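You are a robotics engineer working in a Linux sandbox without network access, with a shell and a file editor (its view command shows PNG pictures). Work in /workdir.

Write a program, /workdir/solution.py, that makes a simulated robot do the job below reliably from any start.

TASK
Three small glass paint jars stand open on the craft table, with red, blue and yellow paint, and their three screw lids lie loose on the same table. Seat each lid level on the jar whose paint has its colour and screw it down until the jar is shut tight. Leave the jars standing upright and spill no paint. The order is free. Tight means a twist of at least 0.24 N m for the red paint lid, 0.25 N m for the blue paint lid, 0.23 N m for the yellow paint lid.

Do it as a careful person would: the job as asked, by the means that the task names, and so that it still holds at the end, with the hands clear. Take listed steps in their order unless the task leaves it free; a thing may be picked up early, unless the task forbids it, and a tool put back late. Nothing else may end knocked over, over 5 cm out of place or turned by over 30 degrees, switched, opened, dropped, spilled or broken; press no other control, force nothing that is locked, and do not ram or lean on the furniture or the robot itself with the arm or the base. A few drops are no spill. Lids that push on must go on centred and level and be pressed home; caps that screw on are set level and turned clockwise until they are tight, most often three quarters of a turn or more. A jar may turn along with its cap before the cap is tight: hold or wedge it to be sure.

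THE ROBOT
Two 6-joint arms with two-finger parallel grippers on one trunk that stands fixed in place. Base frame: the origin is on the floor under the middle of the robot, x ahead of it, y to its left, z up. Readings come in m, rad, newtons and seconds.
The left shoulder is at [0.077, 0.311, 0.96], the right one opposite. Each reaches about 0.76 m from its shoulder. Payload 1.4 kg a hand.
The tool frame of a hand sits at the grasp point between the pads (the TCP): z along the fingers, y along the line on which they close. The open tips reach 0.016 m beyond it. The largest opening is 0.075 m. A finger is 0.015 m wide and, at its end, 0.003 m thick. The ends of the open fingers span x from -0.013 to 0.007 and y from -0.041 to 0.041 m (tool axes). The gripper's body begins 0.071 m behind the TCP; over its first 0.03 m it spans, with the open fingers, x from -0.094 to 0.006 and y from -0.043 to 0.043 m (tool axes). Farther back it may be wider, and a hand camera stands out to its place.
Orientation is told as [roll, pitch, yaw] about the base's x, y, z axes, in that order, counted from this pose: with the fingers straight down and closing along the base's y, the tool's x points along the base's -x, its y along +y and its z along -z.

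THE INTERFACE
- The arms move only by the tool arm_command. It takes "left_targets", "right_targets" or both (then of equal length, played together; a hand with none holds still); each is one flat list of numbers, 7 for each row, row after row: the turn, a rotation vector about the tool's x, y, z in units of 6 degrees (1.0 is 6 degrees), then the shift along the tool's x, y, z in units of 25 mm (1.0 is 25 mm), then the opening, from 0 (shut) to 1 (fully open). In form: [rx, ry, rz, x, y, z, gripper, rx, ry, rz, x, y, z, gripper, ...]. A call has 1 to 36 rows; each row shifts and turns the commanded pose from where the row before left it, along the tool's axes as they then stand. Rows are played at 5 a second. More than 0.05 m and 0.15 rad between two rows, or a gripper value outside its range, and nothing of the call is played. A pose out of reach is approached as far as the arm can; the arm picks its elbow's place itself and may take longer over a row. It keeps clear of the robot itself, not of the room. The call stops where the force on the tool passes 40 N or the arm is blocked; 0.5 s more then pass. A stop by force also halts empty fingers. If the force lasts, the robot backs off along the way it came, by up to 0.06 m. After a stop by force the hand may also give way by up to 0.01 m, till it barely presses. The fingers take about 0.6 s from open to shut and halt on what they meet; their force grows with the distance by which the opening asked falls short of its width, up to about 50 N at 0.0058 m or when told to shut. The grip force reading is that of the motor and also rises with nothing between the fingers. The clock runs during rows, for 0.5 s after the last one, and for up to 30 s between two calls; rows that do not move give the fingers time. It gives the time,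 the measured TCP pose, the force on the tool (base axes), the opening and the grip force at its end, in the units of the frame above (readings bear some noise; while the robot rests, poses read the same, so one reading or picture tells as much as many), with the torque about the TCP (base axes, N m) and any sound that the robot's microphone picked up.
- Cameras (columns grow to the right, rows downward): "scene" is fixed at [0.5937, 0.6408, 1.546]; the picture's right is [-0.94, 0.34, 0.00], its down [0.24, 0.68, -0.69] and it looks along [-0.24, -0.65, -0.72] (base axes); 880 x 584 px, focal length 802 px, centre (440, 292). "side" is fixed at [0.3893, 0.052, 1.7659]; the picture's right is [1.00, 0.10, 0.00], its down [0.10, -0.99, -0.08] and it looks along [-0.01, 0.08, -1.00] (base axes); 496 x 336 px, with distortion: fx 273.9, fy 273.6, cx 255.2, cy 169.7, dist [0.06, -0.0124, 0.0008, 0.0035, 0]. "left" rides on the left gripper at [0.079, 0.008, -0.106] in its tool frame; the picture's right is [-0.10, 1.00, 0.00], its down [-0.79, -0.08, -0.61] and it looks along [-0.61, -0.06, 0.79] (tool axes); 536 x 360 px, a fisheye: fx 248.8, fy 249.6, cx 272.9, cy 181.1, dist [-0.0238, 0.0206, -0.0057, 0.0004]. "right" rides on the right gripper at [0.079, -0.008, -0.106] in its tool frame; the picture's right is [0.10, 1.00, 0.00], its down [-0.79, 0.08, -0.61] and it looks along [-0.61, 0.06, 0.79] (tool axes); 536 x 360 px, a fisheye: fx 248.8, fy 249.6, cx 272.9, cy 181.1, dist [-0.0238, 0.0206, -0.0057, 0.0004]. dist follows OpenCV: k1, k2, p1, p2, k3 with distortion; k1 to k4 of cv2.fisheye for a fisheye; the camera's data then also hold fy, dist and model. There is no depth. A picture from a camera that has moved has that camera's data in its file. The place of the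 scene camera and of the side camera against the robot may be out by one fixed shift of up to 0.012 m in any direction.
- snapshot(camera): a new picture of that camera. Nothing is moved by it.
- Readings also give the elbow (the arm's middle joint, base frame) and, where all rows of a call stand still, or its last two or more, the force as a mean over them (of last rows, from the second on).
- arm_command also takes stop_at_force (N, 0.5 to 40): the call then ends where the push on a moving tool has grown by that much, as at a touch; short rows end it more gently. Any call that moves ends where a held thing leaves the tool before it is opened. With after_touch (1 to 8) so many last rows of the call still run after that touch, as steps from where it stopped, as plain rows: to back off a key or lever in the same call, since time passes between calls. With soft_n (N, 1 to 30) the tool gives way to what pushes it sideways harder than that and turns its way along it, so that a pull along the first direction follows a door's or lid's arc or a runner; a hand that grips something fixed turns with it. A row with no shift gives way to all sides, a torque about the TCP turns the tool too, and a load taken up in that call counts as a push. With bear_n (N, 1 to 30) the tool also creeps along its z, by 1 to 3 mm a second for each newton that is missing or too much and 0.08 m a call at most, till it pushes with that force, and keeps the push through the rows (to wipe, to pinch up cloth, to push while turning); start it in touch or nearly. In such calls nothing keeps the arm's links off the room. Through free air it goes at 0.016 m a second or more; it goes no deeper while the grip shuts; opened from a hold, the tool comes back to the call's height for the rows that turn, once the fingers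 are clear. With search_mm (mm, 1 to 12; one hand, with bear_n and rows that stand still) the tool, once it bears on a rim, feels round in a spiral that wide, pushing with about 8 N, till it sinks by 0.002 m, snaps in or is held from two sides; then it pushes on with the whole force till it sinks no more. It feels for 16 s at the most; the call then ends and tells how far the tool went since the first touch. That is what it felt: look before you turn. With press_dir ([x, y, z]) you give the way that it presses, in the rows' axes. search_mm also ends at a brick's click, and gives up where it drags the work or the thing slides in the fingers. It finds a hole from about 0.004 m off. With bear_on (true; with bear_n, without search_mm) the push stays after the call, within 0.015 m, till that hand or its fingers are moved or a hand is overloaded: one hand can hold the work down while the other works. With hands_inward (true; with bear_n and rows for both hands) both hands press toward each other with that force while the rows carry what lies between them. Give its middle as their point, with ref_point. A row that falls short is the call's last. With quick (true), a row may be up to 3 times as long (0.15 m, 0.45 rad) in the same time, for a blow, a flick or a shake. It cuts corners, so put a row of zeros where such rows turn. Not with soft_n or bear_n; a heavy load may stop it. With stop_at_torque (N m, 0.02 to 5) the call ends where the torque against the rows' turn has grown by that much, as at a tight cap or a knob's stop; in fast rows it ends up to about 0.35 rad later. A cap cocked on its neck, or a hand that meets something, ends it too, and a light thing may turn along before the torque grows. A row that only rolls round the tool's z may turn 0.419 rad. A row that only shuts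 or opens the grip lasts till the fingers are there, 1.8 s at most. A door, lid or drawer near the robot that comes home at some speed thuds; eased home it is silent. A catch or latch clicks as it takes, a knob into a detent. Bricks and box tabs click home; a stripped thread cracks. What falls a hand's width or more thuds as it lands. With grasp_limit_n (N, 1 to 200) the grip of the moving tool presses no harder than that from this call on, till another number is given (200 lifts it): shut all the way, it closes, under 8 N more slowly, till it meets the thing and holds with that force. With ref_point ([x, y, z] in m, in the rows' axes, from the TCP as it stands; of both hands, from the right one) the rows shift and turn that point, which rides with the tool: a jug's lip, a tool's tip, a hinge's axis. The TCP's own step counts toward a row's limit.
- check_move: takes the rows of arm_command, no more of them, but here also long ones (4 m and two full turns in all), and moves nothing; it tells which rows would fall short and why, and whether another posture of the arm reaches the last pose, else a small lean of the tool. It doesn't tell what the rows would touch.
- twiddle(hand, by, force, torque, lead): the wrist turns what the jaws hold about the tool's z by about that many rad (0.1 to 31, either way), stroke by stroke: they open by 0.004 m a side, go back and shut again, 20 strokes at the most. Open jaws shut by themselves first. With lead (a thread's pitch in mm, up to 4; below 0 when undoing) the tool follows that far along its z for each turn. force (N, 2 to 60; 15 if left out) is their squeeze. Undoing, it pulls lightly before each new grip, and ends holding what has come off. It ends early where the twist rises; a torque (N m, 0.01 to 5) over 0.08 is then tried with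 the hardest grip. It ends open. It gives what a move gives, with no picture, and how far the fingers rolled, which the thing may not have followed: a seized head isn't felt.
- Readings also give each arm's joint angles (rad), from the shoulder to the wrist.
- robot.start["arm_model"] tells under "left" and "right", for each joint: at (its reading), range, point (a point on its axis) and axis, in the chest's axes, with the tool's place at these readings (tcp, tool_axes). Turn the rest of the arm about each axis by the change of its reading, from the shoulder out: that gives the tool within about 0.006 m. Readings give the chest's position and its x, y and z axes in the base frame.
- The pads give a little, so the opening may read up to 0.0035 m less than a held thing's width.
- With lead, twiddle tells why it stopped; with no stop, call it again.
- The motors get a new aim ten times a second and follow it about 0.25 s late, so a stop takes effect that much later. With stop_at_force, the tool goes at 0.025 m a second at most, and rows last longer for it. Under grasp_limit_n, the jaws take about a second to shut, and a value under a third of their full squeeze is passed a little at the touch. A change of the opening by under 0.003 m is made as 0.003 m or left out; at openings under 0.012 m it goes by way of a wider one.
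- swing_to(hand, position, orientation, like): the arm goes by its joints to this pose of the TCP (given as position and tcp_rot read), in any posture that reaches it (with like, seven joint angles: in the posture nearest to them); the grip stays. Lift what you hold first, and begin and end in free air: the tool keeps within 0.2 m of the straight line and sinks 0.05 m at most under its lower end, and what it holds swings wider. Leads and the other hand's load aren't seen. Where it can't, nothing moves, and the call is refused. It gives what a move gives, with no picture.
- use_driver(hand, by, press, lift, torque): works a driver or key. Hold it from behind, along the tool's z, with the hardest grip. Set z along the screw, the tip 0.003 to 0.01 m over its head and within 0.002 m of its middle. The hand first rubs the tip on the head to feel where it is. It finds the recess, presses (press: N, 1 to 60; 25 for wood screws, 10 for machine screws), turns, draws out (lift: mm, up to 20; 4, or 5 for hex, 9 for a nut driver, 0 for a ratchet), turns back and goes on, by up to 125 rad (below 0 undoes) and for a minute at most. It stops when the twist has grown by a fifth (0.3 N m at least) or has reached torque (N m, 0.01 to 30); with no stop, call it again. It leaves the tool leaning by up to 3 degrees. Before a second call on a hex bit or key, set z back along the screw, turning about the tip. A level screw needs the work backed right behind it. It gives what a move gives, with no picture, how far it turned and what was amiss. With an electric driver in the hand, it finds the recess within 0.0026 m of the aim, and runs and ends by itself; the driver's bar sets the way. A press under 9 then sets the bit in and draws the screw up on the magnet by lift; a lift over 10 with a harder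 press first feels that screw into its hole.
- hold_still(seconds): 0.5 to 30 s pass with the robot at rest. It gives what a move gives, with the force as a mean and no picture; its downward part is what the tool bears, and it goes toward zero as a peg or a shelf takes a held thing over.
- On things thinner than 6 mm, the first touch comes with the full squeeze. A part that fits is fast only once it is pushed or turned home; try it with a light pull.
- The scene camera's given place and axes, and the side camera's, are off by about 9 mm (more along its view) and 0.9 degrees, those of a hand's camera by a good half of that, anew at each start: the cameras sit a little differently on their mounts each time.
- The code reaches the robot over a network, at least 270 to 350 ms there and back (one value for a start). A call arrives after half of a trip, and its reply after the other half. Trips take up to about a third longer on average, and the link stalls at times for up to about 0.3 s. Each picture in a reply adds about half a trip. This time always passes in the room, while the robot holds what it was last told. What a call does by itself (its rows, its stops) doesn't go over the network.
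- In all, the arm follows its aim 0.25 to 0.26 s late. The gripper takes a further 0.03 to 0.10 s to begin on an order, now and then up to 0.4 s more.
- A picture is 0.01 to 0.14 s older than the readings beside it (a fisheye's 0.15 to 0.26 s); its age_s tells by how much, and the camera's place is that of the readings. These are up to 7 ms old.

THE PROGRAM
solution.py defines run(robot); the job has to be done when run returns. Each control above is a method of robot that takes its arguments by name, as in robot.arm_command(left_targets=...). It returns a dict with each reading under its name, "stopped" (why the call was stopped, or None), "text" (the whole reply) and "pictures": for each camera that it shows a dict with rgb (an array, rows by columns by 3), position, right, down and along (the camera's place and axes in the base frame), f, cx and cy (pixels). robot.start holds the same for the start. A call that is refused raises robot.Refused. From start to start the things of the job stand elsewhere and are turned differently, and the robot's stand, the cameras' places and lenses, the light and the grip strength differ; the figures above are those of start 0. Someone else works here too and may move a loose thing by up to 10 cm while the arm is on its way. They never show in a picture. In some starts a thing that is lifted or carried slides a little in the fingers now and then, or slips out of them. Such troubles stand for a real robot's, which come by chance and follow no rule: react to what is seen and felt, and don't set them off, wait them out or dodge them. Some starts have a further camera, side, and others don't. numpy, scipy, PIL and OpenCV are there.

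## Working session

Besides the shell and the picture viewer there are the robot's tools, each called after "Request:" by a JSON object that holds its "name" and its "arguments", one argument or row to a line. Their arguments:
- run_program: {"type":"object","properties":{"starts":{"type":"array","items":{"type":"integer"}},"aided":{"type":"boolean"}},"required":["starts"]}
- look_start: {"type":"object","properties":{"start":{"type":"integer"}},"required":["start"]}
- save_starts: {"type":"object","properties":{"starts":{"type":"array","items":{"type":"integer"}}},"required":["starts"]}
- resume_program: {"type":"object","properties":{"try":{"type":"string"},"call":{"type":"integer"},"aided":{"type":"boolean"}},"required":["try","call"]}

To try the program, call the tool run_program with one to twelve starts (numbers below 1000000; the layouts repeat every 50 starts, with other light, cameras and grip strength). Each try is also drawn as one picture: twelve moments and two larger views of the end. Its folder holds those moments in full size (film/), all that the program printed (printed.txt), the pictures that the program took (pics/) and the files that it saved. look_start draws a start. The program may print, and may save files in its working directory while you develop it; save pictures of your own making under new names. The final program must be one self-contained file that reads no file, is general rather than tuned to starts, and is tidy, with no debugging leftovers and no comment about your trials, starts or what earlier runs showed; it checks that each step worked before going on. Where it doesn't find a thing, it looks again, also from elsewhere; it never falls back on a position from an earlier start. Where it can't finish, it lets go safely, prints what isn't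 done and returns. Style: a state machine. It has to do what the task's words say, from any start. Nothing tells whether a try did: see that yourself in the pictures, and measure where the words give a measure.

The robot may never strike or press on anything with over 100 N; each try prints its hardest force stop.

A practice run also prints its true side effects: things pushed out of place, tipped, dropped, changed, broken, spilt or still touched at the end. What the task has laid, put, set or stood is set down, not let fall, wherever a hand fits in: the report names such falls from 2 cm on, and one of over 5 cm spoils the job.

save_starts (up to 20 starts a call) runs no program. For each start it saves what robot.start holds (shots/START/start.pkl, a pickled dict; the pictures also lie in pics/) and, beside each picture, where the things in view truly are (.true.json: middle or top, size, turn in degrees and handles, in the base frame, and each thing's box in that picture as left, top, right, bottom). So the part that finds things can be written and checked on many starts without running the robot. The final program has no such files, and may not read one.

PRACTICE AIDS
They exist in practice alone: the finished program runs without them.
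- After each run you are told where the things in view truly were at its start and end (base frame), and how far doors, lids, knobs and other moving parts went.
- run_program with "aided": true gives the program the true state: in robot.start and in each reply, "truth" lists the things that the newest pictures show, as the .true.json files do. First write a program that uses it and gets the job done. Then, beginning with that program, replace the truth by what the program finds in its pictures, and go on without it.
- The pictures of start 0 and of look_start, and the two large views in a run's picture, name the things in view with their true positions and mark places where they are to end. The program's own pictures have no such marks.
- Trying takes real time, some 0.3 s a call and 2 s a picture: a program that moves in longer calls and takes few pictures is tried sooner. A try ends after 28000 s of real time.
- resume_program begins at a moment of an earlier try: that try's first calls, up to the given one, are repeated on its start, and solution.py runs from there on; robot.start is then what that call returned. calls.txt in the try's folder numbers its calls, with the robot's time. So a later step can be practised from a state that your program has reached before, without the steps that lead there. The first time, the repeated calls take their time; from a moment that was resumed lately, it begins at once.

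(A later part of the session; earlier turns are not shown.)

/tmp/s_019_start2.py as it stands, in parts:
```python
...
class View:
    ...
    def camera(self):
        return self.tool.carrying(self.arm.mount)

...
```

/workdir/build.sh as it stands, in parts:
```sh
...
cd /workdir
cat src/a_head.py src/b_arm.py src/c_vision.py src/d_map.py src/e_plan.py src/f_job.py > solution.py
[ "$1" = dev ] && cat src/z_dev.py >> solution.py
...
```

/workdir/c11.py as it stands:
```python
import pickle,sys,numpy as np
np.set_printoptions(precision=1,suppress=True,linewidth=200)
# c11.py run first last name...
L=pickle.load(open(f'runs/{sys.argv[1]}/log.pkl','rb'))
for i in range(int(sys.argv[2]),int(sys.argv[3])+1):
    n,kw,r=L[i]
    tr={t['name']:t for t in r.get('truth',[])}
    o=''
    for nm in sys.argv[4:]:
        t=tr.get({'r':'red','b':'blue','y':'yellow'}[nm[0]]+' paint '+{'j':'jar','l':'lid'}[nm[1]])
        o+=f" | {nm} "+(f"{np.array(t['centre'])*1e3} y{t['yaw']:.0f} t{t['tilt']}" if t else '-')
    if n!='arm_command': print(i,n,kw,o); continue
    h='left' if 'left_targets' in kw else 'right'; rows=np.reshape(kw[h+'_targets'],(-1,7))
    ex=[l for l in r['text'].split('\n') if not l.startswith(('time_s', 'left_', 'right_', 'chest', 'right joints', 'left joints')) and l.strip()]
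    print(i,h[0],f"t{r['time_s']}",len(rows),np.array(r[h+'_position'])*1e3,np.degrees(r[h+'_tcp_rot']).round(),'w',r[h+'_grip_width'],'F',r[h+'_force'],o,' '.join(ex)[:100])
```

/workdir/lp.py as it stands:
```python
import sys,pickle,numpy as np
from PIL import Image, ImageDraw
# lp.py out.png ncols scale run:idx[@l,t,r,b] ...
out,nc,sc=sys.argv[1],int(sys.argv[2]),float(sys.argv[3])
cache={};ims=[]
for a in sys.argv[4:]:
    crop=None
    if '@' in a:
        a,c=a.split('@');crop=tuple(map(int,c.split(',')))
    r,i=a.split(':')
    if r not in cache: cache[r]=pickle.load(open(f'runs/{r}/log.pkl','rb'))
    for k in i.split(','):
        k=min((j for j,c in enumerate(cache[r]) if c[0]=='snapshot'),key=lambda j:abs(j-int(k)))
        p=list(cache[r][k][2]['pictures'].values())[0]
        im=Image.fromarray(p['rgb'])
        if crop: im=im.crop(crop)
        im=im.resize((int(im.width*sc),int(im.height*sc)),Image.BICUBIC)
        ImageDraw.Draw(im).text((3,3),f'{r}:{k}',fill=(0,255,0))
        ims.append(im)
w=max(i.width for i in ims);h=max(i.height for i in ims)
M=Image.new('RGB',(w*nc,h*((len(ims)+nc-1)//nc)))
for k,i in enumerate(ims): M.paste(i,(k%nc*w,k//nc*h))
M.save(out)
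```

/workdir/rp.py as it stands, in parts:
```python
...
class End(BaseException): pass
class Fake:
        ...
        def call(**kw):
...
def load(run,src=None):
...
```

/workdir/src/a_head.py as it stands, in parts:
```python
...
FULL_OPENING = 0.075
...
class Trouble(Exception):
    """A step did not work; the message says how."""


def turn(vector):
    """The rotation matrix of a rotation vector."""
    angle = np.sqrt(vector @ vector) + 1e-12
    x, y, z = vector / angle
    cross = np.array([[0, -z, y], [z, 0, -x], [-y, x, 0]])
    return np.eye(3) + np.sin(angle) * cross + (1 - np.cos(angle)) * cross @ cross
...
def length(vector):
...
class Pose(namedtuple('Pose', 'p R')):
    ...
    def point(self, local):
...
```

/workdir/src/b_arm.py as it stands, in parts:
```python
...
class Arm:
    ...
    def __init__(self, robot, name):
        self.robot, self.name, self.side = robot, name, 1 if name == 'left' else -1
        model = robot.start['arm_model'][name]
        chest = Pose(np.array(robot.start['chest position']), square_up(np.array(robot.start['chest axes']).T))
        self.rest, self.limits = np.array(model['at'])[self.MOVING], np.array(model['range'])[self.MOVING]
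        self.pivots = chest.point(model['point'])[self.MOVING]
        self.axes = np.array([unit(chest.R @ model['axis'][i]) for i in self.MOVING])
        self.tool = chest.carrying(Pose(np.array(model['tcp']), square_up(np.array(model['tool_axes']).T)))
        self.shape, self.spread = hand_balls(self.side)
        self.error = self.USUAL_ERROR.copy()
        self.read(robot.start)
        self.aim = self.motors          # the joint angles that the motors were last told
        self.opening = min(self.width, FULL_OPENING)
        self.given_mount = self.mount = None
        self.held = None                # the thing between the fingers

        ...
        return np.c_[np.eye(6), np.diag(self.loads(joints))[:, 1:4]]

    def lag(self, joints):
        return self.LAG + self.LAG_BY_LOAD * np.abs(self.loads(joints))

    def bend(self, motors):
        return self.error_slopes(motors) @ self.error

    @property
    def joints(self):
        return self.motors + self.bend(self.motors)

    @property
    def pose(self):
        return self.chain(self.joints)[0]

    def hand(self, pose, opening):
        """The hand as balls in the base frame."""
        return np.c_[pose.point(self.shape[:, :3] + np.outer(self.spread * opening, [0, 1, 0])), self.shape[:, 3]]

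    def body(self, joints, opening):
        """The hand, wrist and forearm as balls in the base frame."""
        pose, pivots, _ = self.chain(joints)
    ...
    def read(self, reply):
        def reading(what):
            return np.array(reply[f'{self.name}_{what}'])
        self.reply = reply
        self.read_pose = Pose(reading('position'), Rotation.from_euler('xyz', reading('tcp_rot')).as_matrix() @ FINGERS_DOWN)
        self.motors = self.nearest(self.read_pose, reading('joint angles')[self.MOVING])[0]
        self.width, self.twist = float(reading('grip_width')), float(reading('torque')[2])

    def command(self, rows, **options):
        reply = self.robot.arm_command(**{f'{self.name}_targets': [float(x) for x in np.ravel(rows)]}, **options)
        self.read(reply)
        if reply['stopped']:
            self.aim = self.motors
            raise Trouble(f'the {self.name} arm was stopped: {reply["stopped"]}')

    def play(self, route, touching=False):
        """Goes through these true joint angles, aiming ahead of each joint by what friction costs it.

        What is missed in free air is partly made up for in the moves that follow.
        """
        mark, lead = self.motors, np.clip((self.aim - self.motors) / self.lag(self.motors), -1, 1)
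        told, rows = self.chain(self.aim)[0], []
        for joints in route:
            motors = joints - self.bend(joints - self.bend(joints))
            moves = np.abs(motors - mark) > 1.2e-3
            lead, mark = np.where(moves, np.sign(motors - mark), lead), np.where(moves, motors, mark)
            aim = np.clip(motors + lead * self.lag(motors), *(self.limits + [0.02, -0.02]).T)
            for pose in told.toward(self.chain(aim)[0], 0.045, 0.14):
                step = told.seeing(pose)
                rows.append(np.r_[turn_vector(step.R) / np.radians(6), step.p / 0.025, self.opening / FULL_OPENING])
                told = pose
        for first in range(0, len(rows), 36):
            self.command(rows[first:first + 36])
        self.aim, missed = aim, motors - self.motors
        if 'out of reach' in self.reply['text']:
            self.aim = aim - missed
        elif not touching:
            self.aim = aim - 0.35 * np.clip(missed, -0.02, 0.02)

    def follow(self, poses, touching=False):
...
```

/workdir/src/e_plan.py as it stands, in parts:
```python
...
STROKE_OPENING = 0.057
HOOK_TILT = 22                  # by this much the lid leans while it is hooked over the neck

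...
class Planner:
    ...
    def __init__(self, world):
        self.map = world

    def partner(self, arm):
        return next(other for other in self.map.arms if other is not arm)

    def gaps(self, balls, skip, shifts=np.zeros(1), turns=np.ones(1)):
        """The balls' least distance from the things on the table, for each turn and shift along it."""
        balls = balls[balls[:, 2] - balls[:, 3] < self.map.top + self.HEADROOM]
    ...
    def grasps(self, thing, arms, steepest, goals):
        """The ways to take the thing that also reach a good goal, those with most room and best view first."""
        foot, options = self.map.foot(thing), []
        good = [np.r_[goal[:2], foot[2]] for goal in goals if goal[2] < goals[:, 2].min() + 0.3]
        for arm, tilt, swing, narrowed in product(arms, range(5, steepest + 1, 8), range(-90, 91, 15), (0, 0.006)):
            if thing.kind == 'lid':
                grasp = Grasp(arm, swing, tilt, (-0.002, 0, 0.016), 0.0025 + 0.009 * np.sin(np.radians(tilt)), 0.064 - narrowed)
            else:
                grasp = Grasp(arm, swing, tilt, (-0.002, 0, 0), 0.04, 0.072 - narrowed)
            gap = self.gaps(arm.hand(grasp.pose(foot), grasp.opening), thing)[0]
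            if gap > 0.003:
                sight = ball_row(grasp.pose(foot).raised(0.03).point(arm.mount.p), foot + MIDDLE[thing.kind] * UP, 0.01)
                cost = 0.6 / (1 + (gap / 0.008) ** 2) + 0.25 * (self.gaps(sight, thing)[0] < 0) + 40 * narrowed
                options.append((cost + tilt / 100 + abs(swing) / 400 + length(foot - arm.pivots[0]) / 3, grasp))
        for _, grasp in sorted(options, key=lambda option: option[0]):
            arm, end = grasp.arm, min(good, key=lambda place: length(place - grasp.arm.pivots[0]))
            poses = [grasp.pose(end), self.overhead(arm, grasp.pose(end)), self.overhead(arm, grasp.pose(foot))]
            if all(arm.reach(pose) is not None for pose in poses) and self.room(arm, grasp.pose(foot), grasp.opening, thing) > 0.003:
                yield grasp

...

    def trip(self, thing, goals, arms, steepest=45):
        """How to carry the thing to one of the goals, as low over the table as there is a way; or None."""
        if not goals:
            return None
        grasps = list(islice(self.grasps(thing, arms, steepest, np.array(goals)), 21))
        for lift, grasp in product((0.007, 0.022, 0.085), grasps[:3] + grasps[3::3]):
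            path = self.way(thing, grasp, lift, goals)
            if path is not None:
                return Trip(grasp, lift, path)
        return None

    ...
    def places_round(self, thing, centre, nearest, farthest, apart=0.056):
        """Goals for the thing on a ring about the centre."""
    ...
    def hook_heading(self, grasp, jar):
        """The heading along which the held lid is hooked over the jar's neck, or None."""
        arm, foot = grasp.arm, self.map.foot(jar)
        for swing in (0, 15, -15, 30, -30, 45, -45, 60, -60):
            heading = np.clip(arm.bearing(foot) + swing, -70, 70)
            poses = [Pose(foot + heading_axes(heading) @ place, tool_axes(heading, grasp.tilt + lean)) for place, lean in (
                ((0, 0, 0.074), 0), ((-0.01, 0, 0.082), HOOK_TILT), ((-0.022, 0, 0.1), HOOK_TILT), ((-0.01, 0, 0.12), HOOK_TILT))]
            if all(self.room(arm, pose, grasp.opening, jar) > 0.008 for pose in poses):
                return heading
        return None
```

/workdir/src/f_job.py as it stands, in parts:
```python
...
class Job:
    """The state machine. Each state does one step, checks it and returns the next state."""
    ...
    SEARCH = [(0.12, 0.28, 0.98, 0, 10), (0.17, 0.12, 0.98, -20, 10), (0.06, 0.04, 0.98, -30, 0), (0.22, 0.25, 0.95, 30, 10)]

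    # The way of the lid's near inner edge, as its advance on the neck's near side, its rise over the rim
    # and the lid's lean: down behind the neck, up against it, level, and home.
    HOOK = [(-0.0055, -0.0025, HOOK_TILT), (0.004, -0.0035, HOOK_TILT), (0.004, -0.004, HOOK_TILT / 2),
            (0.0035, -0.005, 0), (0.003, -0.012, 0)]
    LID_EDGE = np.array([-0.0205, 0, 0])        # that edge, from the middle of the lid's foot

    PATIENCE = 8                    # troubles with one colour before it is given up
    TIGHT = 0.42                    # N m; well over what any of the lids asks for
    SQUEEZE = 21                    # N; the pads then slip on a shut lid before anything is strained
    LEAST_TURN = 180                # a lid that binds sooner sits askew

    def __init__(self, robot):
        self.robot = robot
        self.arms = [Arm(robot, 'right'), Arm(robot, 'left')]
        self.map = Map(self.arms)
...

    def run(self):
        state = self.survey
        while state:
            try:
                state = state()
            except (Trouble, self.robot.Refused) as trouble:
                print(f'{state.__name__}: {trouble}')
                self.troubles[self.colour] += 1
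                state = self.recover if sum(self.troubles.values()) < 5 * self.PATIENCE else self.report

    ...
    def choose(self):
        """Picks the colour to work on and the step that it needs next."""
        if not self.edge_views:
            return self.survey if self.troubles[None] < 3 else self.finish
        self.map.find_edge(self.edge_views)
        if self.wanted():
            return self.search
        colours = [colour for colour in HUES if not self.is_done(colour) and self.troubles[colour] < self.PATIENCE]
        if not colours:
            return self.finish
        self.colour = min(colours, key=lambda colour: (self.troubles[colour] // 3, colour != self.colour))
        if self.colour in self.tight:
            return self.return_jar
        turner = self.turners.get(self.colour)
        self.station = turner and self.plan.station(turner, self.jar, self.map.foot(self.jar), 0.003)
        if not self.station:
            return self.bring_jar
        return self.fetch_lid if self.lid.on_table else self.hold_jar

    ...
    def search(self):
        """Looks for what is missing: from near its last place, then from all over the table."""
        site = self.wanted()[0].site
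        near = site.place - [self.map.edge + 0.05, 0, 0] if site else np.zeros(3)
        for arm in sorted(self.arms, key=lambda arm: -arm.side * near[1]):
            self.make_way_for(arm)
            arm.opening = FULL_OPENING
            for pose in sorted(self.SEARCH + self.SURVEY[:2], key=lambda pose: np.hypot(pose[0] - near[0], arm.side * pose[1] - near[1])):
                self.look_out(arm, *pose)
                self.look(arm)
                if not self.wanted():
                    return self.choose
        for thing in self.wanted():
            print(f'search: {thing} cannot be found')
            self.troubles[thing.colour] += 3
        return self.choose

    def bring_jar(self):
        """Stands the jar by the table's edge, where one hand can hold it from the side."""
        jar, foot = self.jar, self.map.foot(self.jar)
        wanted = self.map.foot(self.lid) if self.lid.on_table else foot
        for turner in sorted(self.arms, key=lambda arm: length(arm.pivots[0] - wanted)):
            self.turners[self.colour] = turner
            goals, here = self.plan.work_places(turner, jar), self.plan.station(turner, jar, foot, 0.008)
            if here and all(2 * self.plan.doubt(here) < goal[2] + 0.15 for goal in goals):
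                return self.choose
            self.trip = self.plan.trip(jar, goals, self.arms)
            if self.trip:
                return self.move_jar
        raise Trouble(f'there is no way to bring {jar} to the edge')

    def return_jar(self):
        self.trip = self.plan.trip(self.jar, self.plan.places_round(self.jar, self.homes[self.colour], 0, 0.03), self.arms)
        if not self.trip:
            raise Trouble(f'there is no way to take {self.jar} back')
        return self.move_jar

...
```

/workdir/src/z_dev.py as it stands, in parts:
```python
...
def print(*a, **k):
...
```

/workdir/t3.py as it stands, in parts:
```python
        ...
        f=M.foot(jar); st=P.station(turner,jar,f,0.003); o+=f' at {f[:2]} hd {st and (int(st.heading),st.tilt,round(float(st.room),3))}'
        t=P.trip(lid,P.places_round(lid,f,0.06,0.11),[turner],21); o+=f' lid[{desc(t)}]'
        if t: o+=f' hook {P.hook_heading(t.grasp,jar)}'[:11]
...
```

View /tmp/a.png

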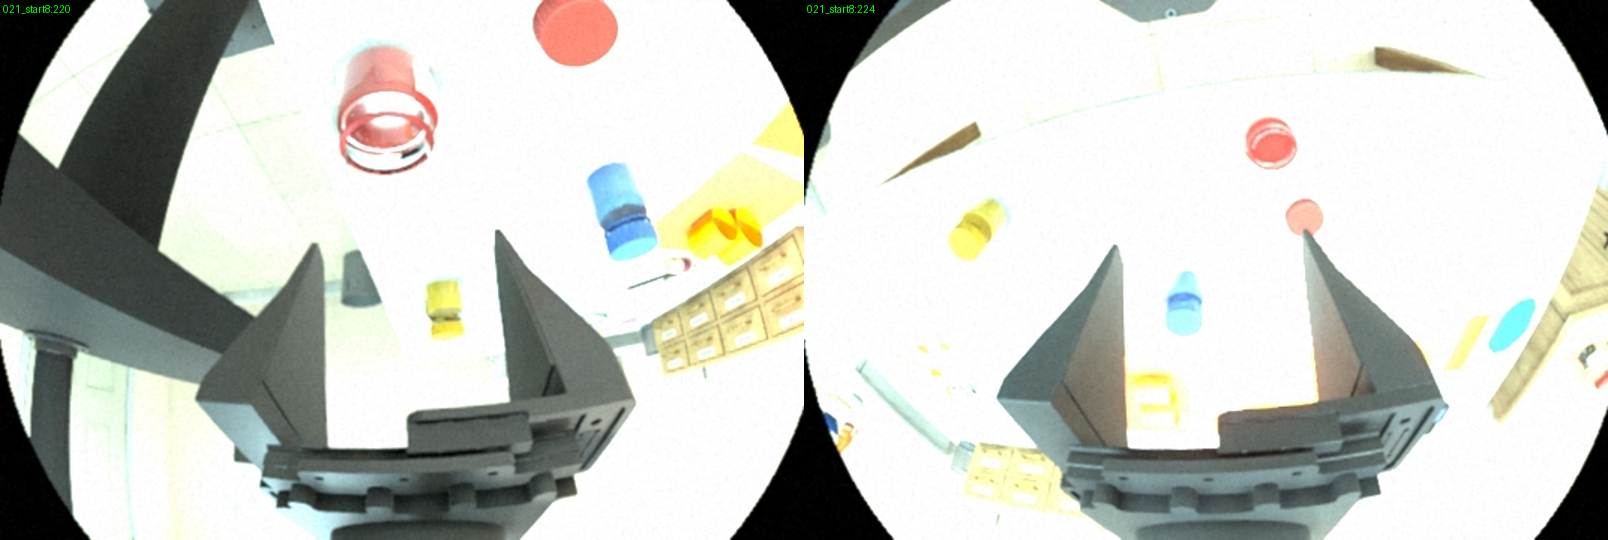

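```bash
cd /workdir; python3 l1.py 021_start0 left 0 125 | awk '$1>130 && $1<232'; python3 c11.py 021_start0 160 192 bl
```

```text
131 3 [366. 141. 867.] [  2.1  -1.6 -12.1   0.7   1.3   4.2] [ 3.2 -2.4  3.1] 
132 2 [366. 141. 887.] [ 2.4 -3.8 -8.4 -0.9  1.4  4.5] [ 2.4 -2.1  3. ] 
134 13 [ 252.  417. 1018.] [ 1.9 -4.7  3.5  0.7 -7.  -0.4] [-0.3 -1.9  0.1] 
141 20 [375. 142. 877.] [-0.2 14.6 -4.7  1.6 -6.3  0.1] [-0.3 -0.9 -3.4] 
143 2 [372. 142. 856.] [-1.6 13.3 -4.1 -1.7 -5.1 -1.5] [ 0.4 -0.3 -3.2] 
144 3 [373. 142. 836.] [ 2.1 12.1 -1.  -4.5 -5.6  1.1] [-0.6 -1.5 -3.5] 
145 4 [371. 142. 833.] [-0.2 -9.1 -0.4 -1.5  0.8  4.1] [ 1.8 -0.3  2.9] 
147 6 [371. 141. 834.] [ -0.2  11.7 -15.9   2.9   4.8 -10.3] [ 3.2  0.1 -1. ] 
148 6 [371. 139. 834.] [  1.2   9.3 -12.1  -2.5   3.6  -6.5] [ 3.1 -0.7 -1.4] 
150 9 [371. 143. 835.] [ 0.6 -0.6 -5.  -1.7 -1.6  3.6] [ 2.2 -1.1  1.4] 
152 6 [372. 141. 835.] [ 1.4 12.8 -8.3 -4.4  5.5 -4.4] [ 2.1 -0.1 -3.1] 
153 6 [372. 140. 836.] [  3.2  13.5 -11.6  -3.6   6.9  -2.4] [ 2.6 -0.8 -3.1] 
155 9 [371. 144. 835.] [ 1.2  2.3 -7.1  0.8 -1.2 -0.8] [ 1.8 -1.1  0.9] 
157 6 [372. 141. 835.] [  2.5  15.3 -11.4  -1.8   6.1   2.1] [ 2.3 -0.6 -3.3] 
158 6 [373. 140. 835.] [ 5.2 12.6 -8.7 -4.8  9.6  1.3] [ 1.9 -1.  -3.5] 
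160 8 [372. 143. 834.] [  1.4  -8.6   8.  -14.7  -0.4   9. ] [ 1.6 -1.   1.1] 
162 6 [372. 141. 833.] [  2.   15.  -15.5   2.4   5.5  -7.2] [ 2.6 -0.4 -2.2] 
163 6 [372. 140. 833.] [  4.4  11.4 -12.2  -3.    9.8   4.9] [ 3.  -1.1 -2.4] 
165 8 [371. 143. 833.] [-1.1 -4.8  0.5 -6.1 -2.  -1.3] [ 1.8 -0.4  1.6] 
167 6 [372. 141. 833.] [  1.4  13.9 -13.    0.3   5.3  -6.9] [ 2.4 -0.2 -2.4] 
168 6 [374. 138. 833.] [  3.9  13.8 -13.1   4.4   8.4 -29.4] [ 0.7  0.7 -2.5] 
170 9 [372. 144. 833.] [  8.4  12.7 -30.3  24.4  14.8 -39.3] [ 1.5 -1.1  1.3] 
172 3 [374. 142. 832.] [  9.3  28.9 -36.3  31.9  18.2 -71.5] [-1.6  0.  -3. ] 
173 3 [374. 142. 832.] [ 12.3  30.4 -40.1  30.8  23.6 -83.2] [-1. -0. -3.] 
175 2 [371. 143. 831.] [ 17.6  46.8 -73.9  56.3  30.7 -92. ] [ 2.4 -1.3 -1.7] 
177 3 [375. 140. 831.] [  22.7   49.9  -71.5   59.4   42.7 -134.9] [-1.9  0.4 -4.1] 
178 4 [376. 139. 832.] [  26.6   44.9  -64.9   55.7   50.  -141.9] [-3.4  1.2 -4.3] 
180 3 [373. 141. 867.] [ 21.7  37.7 -74.3  53.6  28.6 -89.5] [ 2.7 -2.8  2.4] 
181 22 [ 229.  408. 1013.] [  62.9  105.9 -134.9   13.3   28.9  -47.6] [31.4 10.2  9.7] 
200 14 [548. 240. 867.] [  49.2  112.5 -190.8   89.8   21.6  -65.8] [ 13.9 -19.5  -3.9] 
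202 2 [547. 237. 849.] [  50.4  104.  -168.1   88.6   11.1  -64.9] [  9.8 -21.5  -5.9] 
203 1 [544. 233. 845.] [  49.4  100.  -168.6   86.9   15.1  -69.1] [ 10.7 -20.2  -4. ] 
204 1 [543. 233. 844.] [  51.   104.5 -173.7   87.3   15.5  -67.3] [ 11.4 -21.1  -4.8] 
205 7 [540. 233. 784.] [  48.4   75.9 -134.5   74.1   12.2  -70.1] [  8.8 -19.8  -2.7] 
207 6 [526. 235. 858.] [  48.2   85.9 -188.9   96.5   15.1  -65.2] [ 15.5 -19.6   8.1] 
208 4 [544. 232. 857.] [  53.   112.2 -197.7  100.1   21.   -61.7] [ 11.6 -21.5  -2.6] 
210 1 [543. 230. 841.] [  50.6  108.1 -177.3   90.2   19.7  -64.7] [ 10.4 -20.3  -6. ] 
211 2 [539. 230. 836.] [  50.2   97.7 -180.9   87.7   20.8  -65.8] [ 13.3 -20.1  -0.3] 
212 2 [540. 230. 837.] [  50.4  102.4 -194.1   96.5   22.1  -63.9] [ 14.3 -20.2   0.9] 
213 6 [541. 229. 786.] [  49.8   81.9 -142.4   77.7   10.1  -67. ] [  8.7 -21.1  -3.6] 
215 6 [529. 232. 860.] [  50.3   80.6 -192.1   94.2   13.4  -68.8] [ 15.2 -21.   10.8] 
216 3 [550. 229. 865.] [  52.7  132.7 -228.6  119.7   12.8  -67.9] [ 11.5 -22.9  -4.6] 
218 1 [547. 231. 844.] [  50.2  117.3 -193.6   99.5   15.3  -69.4] [ 11.  -20.9  -6.2] 
219 1 [549. 231. 846.] [  51.6  107.5 -189.9   91.6   13.7  -68.4] [ 12.4 -22.1  -2.7] 
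220 1 [553. 230. 849.] [  51.5   88.3 -195.5  100.4   17.3  -68.8] [ 13.9 -22.    7.9] 
221 7 [552. 230. 796.] [  48.9   91.6 -156.4   82.3   15.4  -65.1] [  9.9 -20.5  -4.7] 
223 2 [548. 231. 798.] [  51.2   61.7 -159.2   78.6   15.1  -63.4] [ 16.3 -22.4  10.3] 
224 7 [490. 239. 798.] [ 39.3  27.6 -90.   42.4  12.8 -69.5] [ 15.1 -14.1   9.3] 
225 7 [420. 240. 800.] [ 27.1  24.9 -74.9  35.   12.  -82.6] [15.5 -6.8  7.1] 
226 7 [362. 239. 800.] [ 14.1  24.9 -68.2  35.6  10.  -98.2] [15.1 -1.4  6.1] 
227 2 [363. 237. 795.] [  10.7   46.   -60.7   23.7    2.3 -100.9] [11.5 -0.8 -1.5] 
229 5 [365. 237. 869.] [ 16.6  40.6 -72.7  35.2  -2.6 -96.3] [12.4 -4.   5.3] 
231 12 [466. 170. 871.] [ 43.3  59.9 -89.3  47.1  16.2 -74.3] [  4.2 -14.4  -2.9] 
160 l t329.1 8 [371.6 143.5 833.8] [ 1.  9. 78.] w 0.0566 F [3.1, -1.6, -0.6]  | bl [371. 139. 825.] y124 t0 
161 l t330.9 1 [372.2 143.7 832.9] [ 0.  9. 78.] w 0.0427 F [3.2, -1.6, 0.3]  | bl [370. 139. 825.] y124 t0 
162 l t333.0 6 [371.5 141.4 832.9] [ 1. 10. 53.] w 0.0427 F [-4.3, 1.9, -0.2]  | bl [370. 139. 825.] y99 t0 
163 l t335.1 6 [371.6 140.  833.4] [ 1. 10. 26.] w 0.0427 F [-6.5, 2.8, 0.6]  | bl [370. 139. 825.] y72 t0 
164 l t336.4 1 [371.8 140.5 833.1] [ 1. 10. 26.] w 0.0569 F [-2.3, 0.8, -0.1]  | bl [370. 139. 825.] y72 t0 
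165 l t338.8 8 [371.4 143.  832.7] [ 1.  9. 78.] w 0.0569 F [5.9, -0.7, -1.2]  | bl [370. 139. 825.] y72 t0 
166 l t340.7 1 [371.8 143.5 832.8] [ 0.  9. 78.] w 0.0427 F [-1.6, -0.4, -0.8]  | bl [370. 140. 825.] y73 t0 
167 l t342.8 6 [371.7 141.4 832.7] [ 1. 10. 53.] w 0.0427 F [-5.3, 1.5, 0.1]  | bl [370. 139. 825.] y47 t0 
168 l t344.9 6 [373.9 138.4 833.1] [ 1. 10. 28.] w 0.0427 F [-7.3, 4.5, 0.2]  | bl [373. 137. 824.] y23 t0 
169 l t347.0 1 [374.4 138.4 833.2] [ 1. 10. 28.] w 0.0569 F [0.2, -0.4, -0.3]  | bl [373. 137. 824.] y23 t0 left hand out of reach, approached as far as the arm can: row 1 (row 1: the arm can't take that pose
170 l t349.7 9 [371.8 143.9 832.6] [ 0. 10. 81.] w 0.0569 F [7.4, -1.6, -1.9]  | bl [373. 137. 824.] y23 t0 
171 l t351.6 1 [373.9 144.  831.9] [-0. 10. 81.] w 0.043 F [2.7, -0.8, 0.1]  | bl [372. 138. 824.] y23 t0 
172 l t353.1 3 [374.4 142.5 831.7] [ 0. 10. 76.] w 0.043 F [1.9, -1.4, 0.3]  | bl [372. 138. 824.] y19 t1 
173 l t354.6 3 [374.1 142.1 831.8] [ 1. 10. 71.] w 0.043 F [-6.7, 0.0, 0.6]  | bl [373. 137. 824.] y14 t1 
174 l t356.7 1 [375.6 141.8 832.2] [ 1. 10. 72.] w 0.0569 F [0.3, 0.2, -0.6]  | bl [373. 137. 824.] y14 t0 left hand out of reach, approached as far as the arm can: row 1 (row 1: the arm can't take that pose
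175 l t357.9 2 [371.1 143.1 831.1] [ 0. 11. 68.] w 0.0569 F [-1.7, 0.4, 0.7]  | bl [373. 137. 824.] y14 t0 
176 l t359.8 1 [374.4 142.2 831.5] [-0. 10. 67.] w 0.0427 F [2.0, -0.5, 1.3]  | bl [372. 138. 824.] y14 t0 
177 l t361.3 3 [374.6 140.3 831.4] [ 0. 11. 64.] w 0.0427 F [-3.7, 0.2, 0.6]  | bl [373. 137. 824.] y11 t1 
178 l t363.0 4 [376.2 139.  831.6] [ 0. 11. 58.] w 0.0427 F [-0.5, 0.4, -0.6]  | bl [375. 136. 824.] y6 t0 
179 l t364.3 1 [374.6 140.4 830.8] [-0. 10. 55.] w 0.0569 F [0.0, 0.7, 0.2]  | bl [374. 136. 824.] y7 t0 
180 l t365.8 3 [373.2 140.8 866.6] [-1. 11. 60.] w 0.0569 F [-0.8, -0.3, -2.3]  | bl [374. 136. 824.] y7 t0 
181 l t371.1 22 [ 228.7  408.3 1012.6] [-0.  1.  7.] w 0.0569 F [0.3, -0.8, -2.4]  | bl [374. 136. 824.] y7 t0 
182 r t372.4 1 [369.9 129.2 770. ] [-20. -82.  68.] w 0.0746 F [-0.4, 0.0, 1.2]  | bl [374. 136. 824.] y7 t0 
183 r t375.1 9 [369.7 129.4 854. ] [-20. -82.  69.] w 0.0746 F [1.8, 1.4, -3.4]  | bl [374. 136. 824.] y7 t0 
184 snapshot {'camera': 'right'}  | bl [374. 136. 824.] y7 t0
185 r t383.9 28 [373.6 135.8 872. ] [ -3. -20.  58.] w 0.0746 F [-2.3, -2.2, 0.4]  | bl [374. 136. 824.] y7 t0 
186 snapshot {'camera': 'right'}  | bl [374. 136. 824.] y7 t0
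187 r t385.9 2 [379.2 134.7 856.6] [ -2. -21.  58.] w 0.0746 F [-0.9, -0.5, 2.0]  | bl [374. 136. 824.] y7 t0 
188 r t388.1 7 [377.9 133.3 800.4] [ -2. -21.  57.] w 0.0746 F [-0.9, 0.7, 0.5]  | bl [374. 136. 824.] y7 t0 
189 r t389.9 1 [377.7 133.  798.4] [ -2. -20.  57.] w 0.0506 F [-3.9, -3.2, 0.9]  | bl [374. 136. 824.] y7 t0 
190 r t391.2 2 [375.6 129.5 803.1] [ -2. -19.  57.] w 0.0506 F [-1.5, -0.5, -2.3]  | bl [372. 133. 828.] y7 t1 
191 r t393.6 7 [431.3  70.8 797.8] [ -2. -19.  49.] w 0.0506 F [1.8, 2.9, -1.9]  | bl [430.  74. 824.] y-2 t1 
192 r t395.9 7 [498.1   1.6 800.7] [ -2. -19.  38.] w 0.0506 F [-2.0, -1.5, -2.5]  | bl [497.   5. 829.] y-13 t1 
```

```bash
cd /workdir; cat > q1.py <<'E'
import re,glob,sys,collections,numpy as np
D=collections.defaultdict(list)
for f in sorted(glob.glob('runs/0[2-9]*/dev.txt')):
    st=None;k=0
    for l in open(f):
        m=re.match(r'\[\d+s #\d+\] (\w+) (\w+)',l)
        if m: st,col=m.groups();k=0
        elif 'look#' in l and col!='None':
            k+=1
            for kind,ms,v,s in re.findall(r'\| '+col[0]+r'([jlc]) \[[^]]*\] m([\d.]+) v([\d.]+) s([\d.]+)',l):
                D[(st,k,kind)].append((float(ms),float(v),float(s),f.split('/')[1]+l.split()[0][4:]))
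for k,v in sorted(D.items()):
    a=np.array([x[:3] for x in v]); w=max(v)
    print(k,len(v),'misfit',np.percentile(a[:,0],[50,90,100]).round(2),'shown',a[:,1].min(),'size',a[:,2].min(),a[:,2].max(),w[3])
E
python3 q1.py
cat > q2.py <<'E'
from rp import *
import builtins
run,idx=sys.argv[1],int(sys.argv[2])
m,f=load(run); job=m.Job(f); m.print=lambda *a,**k:None
om=m.match
def match(view,colour,kind,guess,hidden,**k):
    s=om(view,colour,kind,guess,hidden,**k)
    if f.i==idx: builtins.print(colour,kind,guess.p.round(3),s and (view.camera.point(s.point).round(4),round(s.misfit,2),round(s.shown,2),round(s.size,2)))
    if f.i>idx: raise End()
    return s
m.match=match
try: job.run()
except End: pass
E
cd /tmp && mkdir -p rpw && cd rpw && ln -sfn /workdir/runs runs && PYTHONPATH=/workdir python3 /workdir/q2.py 021_start8 220
```

```text
('fetch_lid', 1, 'j') 8 misfit [0.15 0.16 0.16] shown 0.6 size 0.99 1.03 021_start8#226
('fetch_lid', 1, 'l') 43 misfit [0.05 0.05 0.07] shown 0.8 size 0.97 1.03 021_start8#226
('fetch_lid', 2, 'j') 9 misfit [0.12 0.17 0.22] shown 0.5 size 0.99 1.02 020_start11#240
('fetch_lid', 2, 'l') 42 misfit [0.04 0.05 0.09] shown 0.8 size 0.97 1.01 021_start30#145
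('hold_jar', 1, 'c') 42 misfit [0.13 0.17 0.21] shown 0.8 size 0.93 1.04 020_start4#159
('move_jar', 1, 'c') 40 misfit [0.04 0.06 0.07] shown 1.0 size 0.95 1.02 021_start9#321
('move_jar', 1, 'j') 42 misfit [0.1  0.11 0.22] shown 1.0 size 0.96 1.05 021_start30#21
('move_jar', 1, 'l') 31 misfit [0.05 0.06 0.06] shown 0.6 size 0.95 1.02 020_start2#122
('move_jar', 2, 'c') 40 misfit [0.04 0.05 0.07] shown 1.0 size 0.95 1.03 020_start4#326
('move_jar', 2, 'j') 39 misfit [0.1  0.12 0.17] shown 0.9 size 0.96 1.03 021_start30#139
('move_jar', 2, 'l') 30 misfit [0.06 0.08 0.1 ] shown 0.5 size 0.92 1.01 020_start2#135
('release_jar', 1, 'c') 42 misfit [0.11 0.13 0.15] shown 0.8 size 0.92 1.0 021_start0#91
('screw_lid', 1, 'c') 42 misfit [0.06 0.09 0.1 ] shown 0.8 size 0.99 1.04 020_start5#65
('search', 1, 'j') 1 misfit [0.19 0.19 0.19] shown 1.0 size 0.91 0.91 021_start8#224
('search', 1, 'l') 1 misfit [0.16 0.16 0.16] shown 0.8 size 0.91 0.91 021_start8#224
('seat_lid', 1, 'j') 43 misfit [0.1  0.12 0.15] shown 0.9 size 0.94 1.02 020_start11#147
('seat_lid', 2, 'c') 42 misfit [0.05 0.07 0.08] shown 1.0 size 0.98 1.05 021_start9#267Traceback (most recent call last):
  File "/workdir/q2.py", line 4, in <module>
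    m,f=load(run); job=m.Job(f); m.print=lambda *a,**k:None
        ~~~~^^^^^
  File "/workdir/rp.py", line 14, in load
    m=types.ModuleType('m'); exec(compile(open(src or f'runs/{run}/solution.py').read(),'sol','exec'),m.__dict__)
                             ~~~~^^^^^^^^^^^^^^^^^^^^^^^^^^^^^^^^^^^^^^^^^^^^^^^^^^^^^^^^^^^^^^^^^^^^^^^^^^^^^^^^
  File "sol", line 13, in <module>
ModuleNotFoundError: No module named 'cv2'
```

```bash
cd /workdir; python3 q2.py 021_start8 220; python3 lp.py /tmp/a.png 3 2.5 021_start8:220@180,10,340,140 021_start8:226 021_start30:21 2>&1 | tail -1;  python3 lp.py /tmp/a.png 3 1.1 021_start8:220,226,236 021_start30:21 020_start11:147,240
```

```text
red lid [0.5 0.2 0.8] (array([0.5, 0.2, 0.8]), np.float64(0.04), np.float64(0.89), 0.99)
yellow capped [ 0.4 -0.2  0.8] (array([ 0.4, -0.2,  0.8]), np.float64(0.16), np.float64(1.0), 0.94)
blue capped [0.5 0.  0.8] (array([0.6, 0. , 0.8]), np.float64(0.11), np.float64(0.99), 0.96)
red jar [0.4 0.1 0.8] (array([0.4, 0.2, 0.8]), np.float64(0.36), np.float64(1.0), 1.01)
red jar [0.4 0.2 0.8] (array([0.4, 0.2, 0.8]), np.float64(0.35), np.float64(1.0), 1.0)
red jar [0.4 0.2 0.8] (array([0.4, 0.1, 0.8]), np.float64(0.55), np.float64(1.0), 0.75)
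red jar [0.4 0.1 0.8] (array([0.4, 0.2, 0.8]), np.float64(0.35), np.float64(1.0), 1.03)
red jar [0.4 0.1 0.8] (array([0.4, 0.2, 0.8]), np.float64(0.35), np.float64(1.0), 1.04)
red jar [0.4 0.2 0.8] (array([0.4, 0.2, 0.8]), np.float64(0.35), np.float64(1.0), 0.99)
red jar [0.3 0.2 0.8] (array([0.4, 0.2, 0.8]), np.float64(0.42), np.float64(1.0), 0.93)
```

View /tmp/a.png

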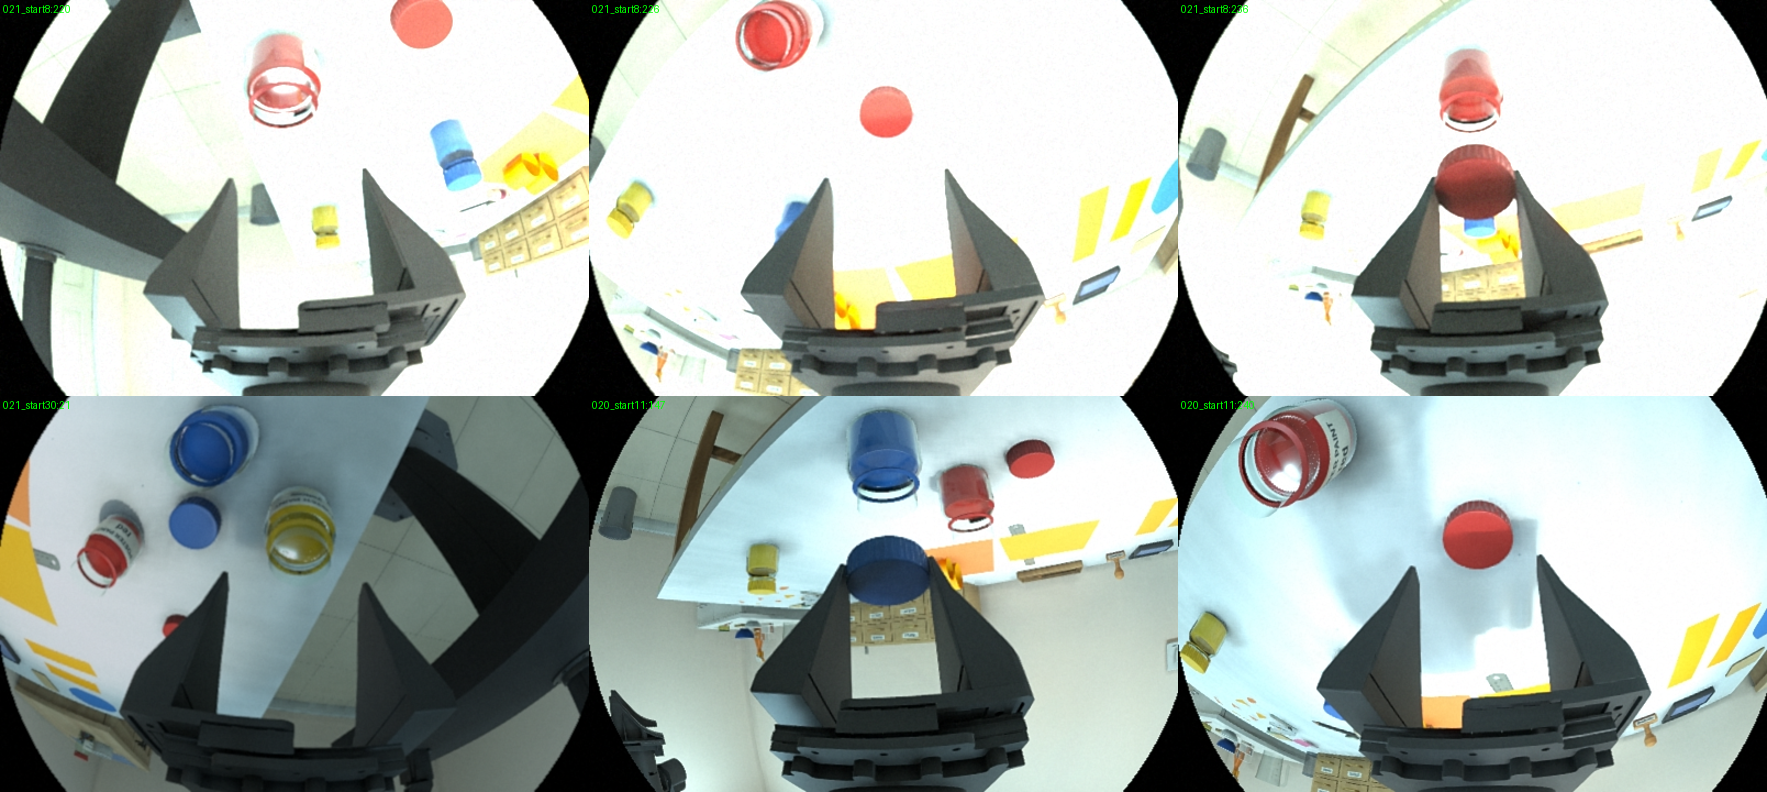

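```bash
cd /workdir; python3 - <<'E'
import re
def sub(f,a,b,n=1):
    s=open(f).read(); assert s.count(a)==n,(f,a,s.count(a)); open(f,'w').write(s.replace(a,b))
f='src/b_arm.py'
sub(f,"""        if reply['stopped']:
            self.aim = self.motors
            raise""","""        self.fell_short = 'out of reach' in reply['text']
        if reply['stopped'] or self.fell_short:
            self.aim = self.motors
        if reply['stopped']:
            raise""")
sub(f,"""        self.aim, missed = aim, motors - self.motors
        if 'out of reach' in self.reply['text']:
            self.aim = aim - missed
        elif not touching:
            self.aim = aim - 0.35 * np.clip(missed, -0.02, 0.02)
""","""        self.aim, missed = aim, motors - self.motors
        if self.fell_short:
            self.aim = aim - missed
        elif not touching:
            self.aim = aim - missed + 0.65 * np.clip(missed, -0.015, 0.015)
""")
sub(f,"""        What is missed in free air is partly made up for in the moves that follow.""","""        What is missed in free air is made up for in the moves that follow; what is small, only in part.""")
sub(f,"        self.reply = reply\n","")
sub(f,"""        self.opening = min(self.width, FULL_OPENING)
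""","""        self.fell_short = False         # whether the last call ended short of its rows
        self.opening = min(self.width, FULL_OPENING)
""")
f='src/a_head.py'
sub(f,'''    """A step did not work; the message says how."""
''','''    """A step did not work; the message says how."""
    weight = 1


class Impasse(Trouble):
    """A step cannot work as things stand, so the other colours had better go first."""
    weight = 3
''')
f='src/e_plan.py'
sub(f,"""HOOK_TILT = 22 ""","""LIFTS = 0.007, 0.035, 0.085     # things are carried between the others, over the lids or over the jars
HOOK_TILT = 22 """)
sub(f,"""        self.map = world
""","""        self.map = world
        self.whim, self.dice = 0.0, np.random.default_rng(0)

    def chance(self):
        \"\"\"A random cost, so that what has failed is tried differently the next time.\"\"\"
        return self.whim * self.dice.random()
""")
sub(f,"""                options.append((cost + tilt / 100 + abs(swing) / 400 + length(foot - arm.pivots[0]) / 3, grasp))""",
"""                cost += tilt / 100 + abs(swing) / 400 + length(foot - arm.pivots[0]) / 3
                options.append((cost + self.chance(), grasp))""")
sub(f,"def trip(self, thing, goals, arms, steepest=45):","def trip(self, thing, goals, arms, lifts=LIFTS, steepest=45):")
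sub(f,"product((0.007, 0.022, 0.085), grasps","product(lifts, grasps")
sub(f,"for swing in (0, 15, -15, 30, -30, 45, -45, 60, -60):","for swing in sorted(range(-60, 61, 15), key=lambda swing: abs(swing) / 300 + self.chance()):")
f='src/f_job.py'
sub(f,"self.troubles[self.colour] += 1\n","self.troubles[self.colour] += getattr(trouble, 'weight', 1)\n")
sub(f,"""    def run(self):
        state""","""    @property
    def lifts(self):
        \"\"\"How high a jar may be carried: over other things only as a last resort.\"\"\"
        return LIFTS if self.troubles[self.colour] >= Impasse.weight else LIFTS[:1]

    def run(self):
        state""")
sub(f,"(self.troubles[colour] // 3, colour != self.colour))\n","(self.troubles[colour] // Impasse.weight, colour != self.colour))\n        self.plan.whim = 0.15 if self.troubles[self.colour] else 0.0\n")
sub(f,"self.troubles[thing.colour] += 3","self.troubles[thing.colour] += Impasse.weight")
sub(f,"self.trip = self.plan.trip(jar, goals, self.arms)","self.trip = self.plan.trip(jar, goals, self.arms, self.lifts)")
sub(f,"raise Trouble(f'there is no way to bring","raise Impasse(f'there is no way to bring")
sub(f,"""        self.trip = self.plan.trip(self.jar, self.plan.places_round(self.jar, self.homes[self.colour], 0, 0.03), self.arms)
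""","""        goals = self.plan.places_round(self.jar, self.homes[self.colour], 0, 0.03)
        self.trip = self.plan.trip(self.jar, goals, self.arms, self.lifts)
""")
sub(f,"raise Trouble(f'there is no way to take","raise Impasse(f'there is no way to take",2)
sub(f,"PATIENCE = 8  ","PATIENCE = 10 ")
sub('t3.py',"[turner],21)","[turner],steepest=21)")
E
grep -n "\.reply" src/*.py; ./build.sh dev
```

```text
1531 solution.py
```

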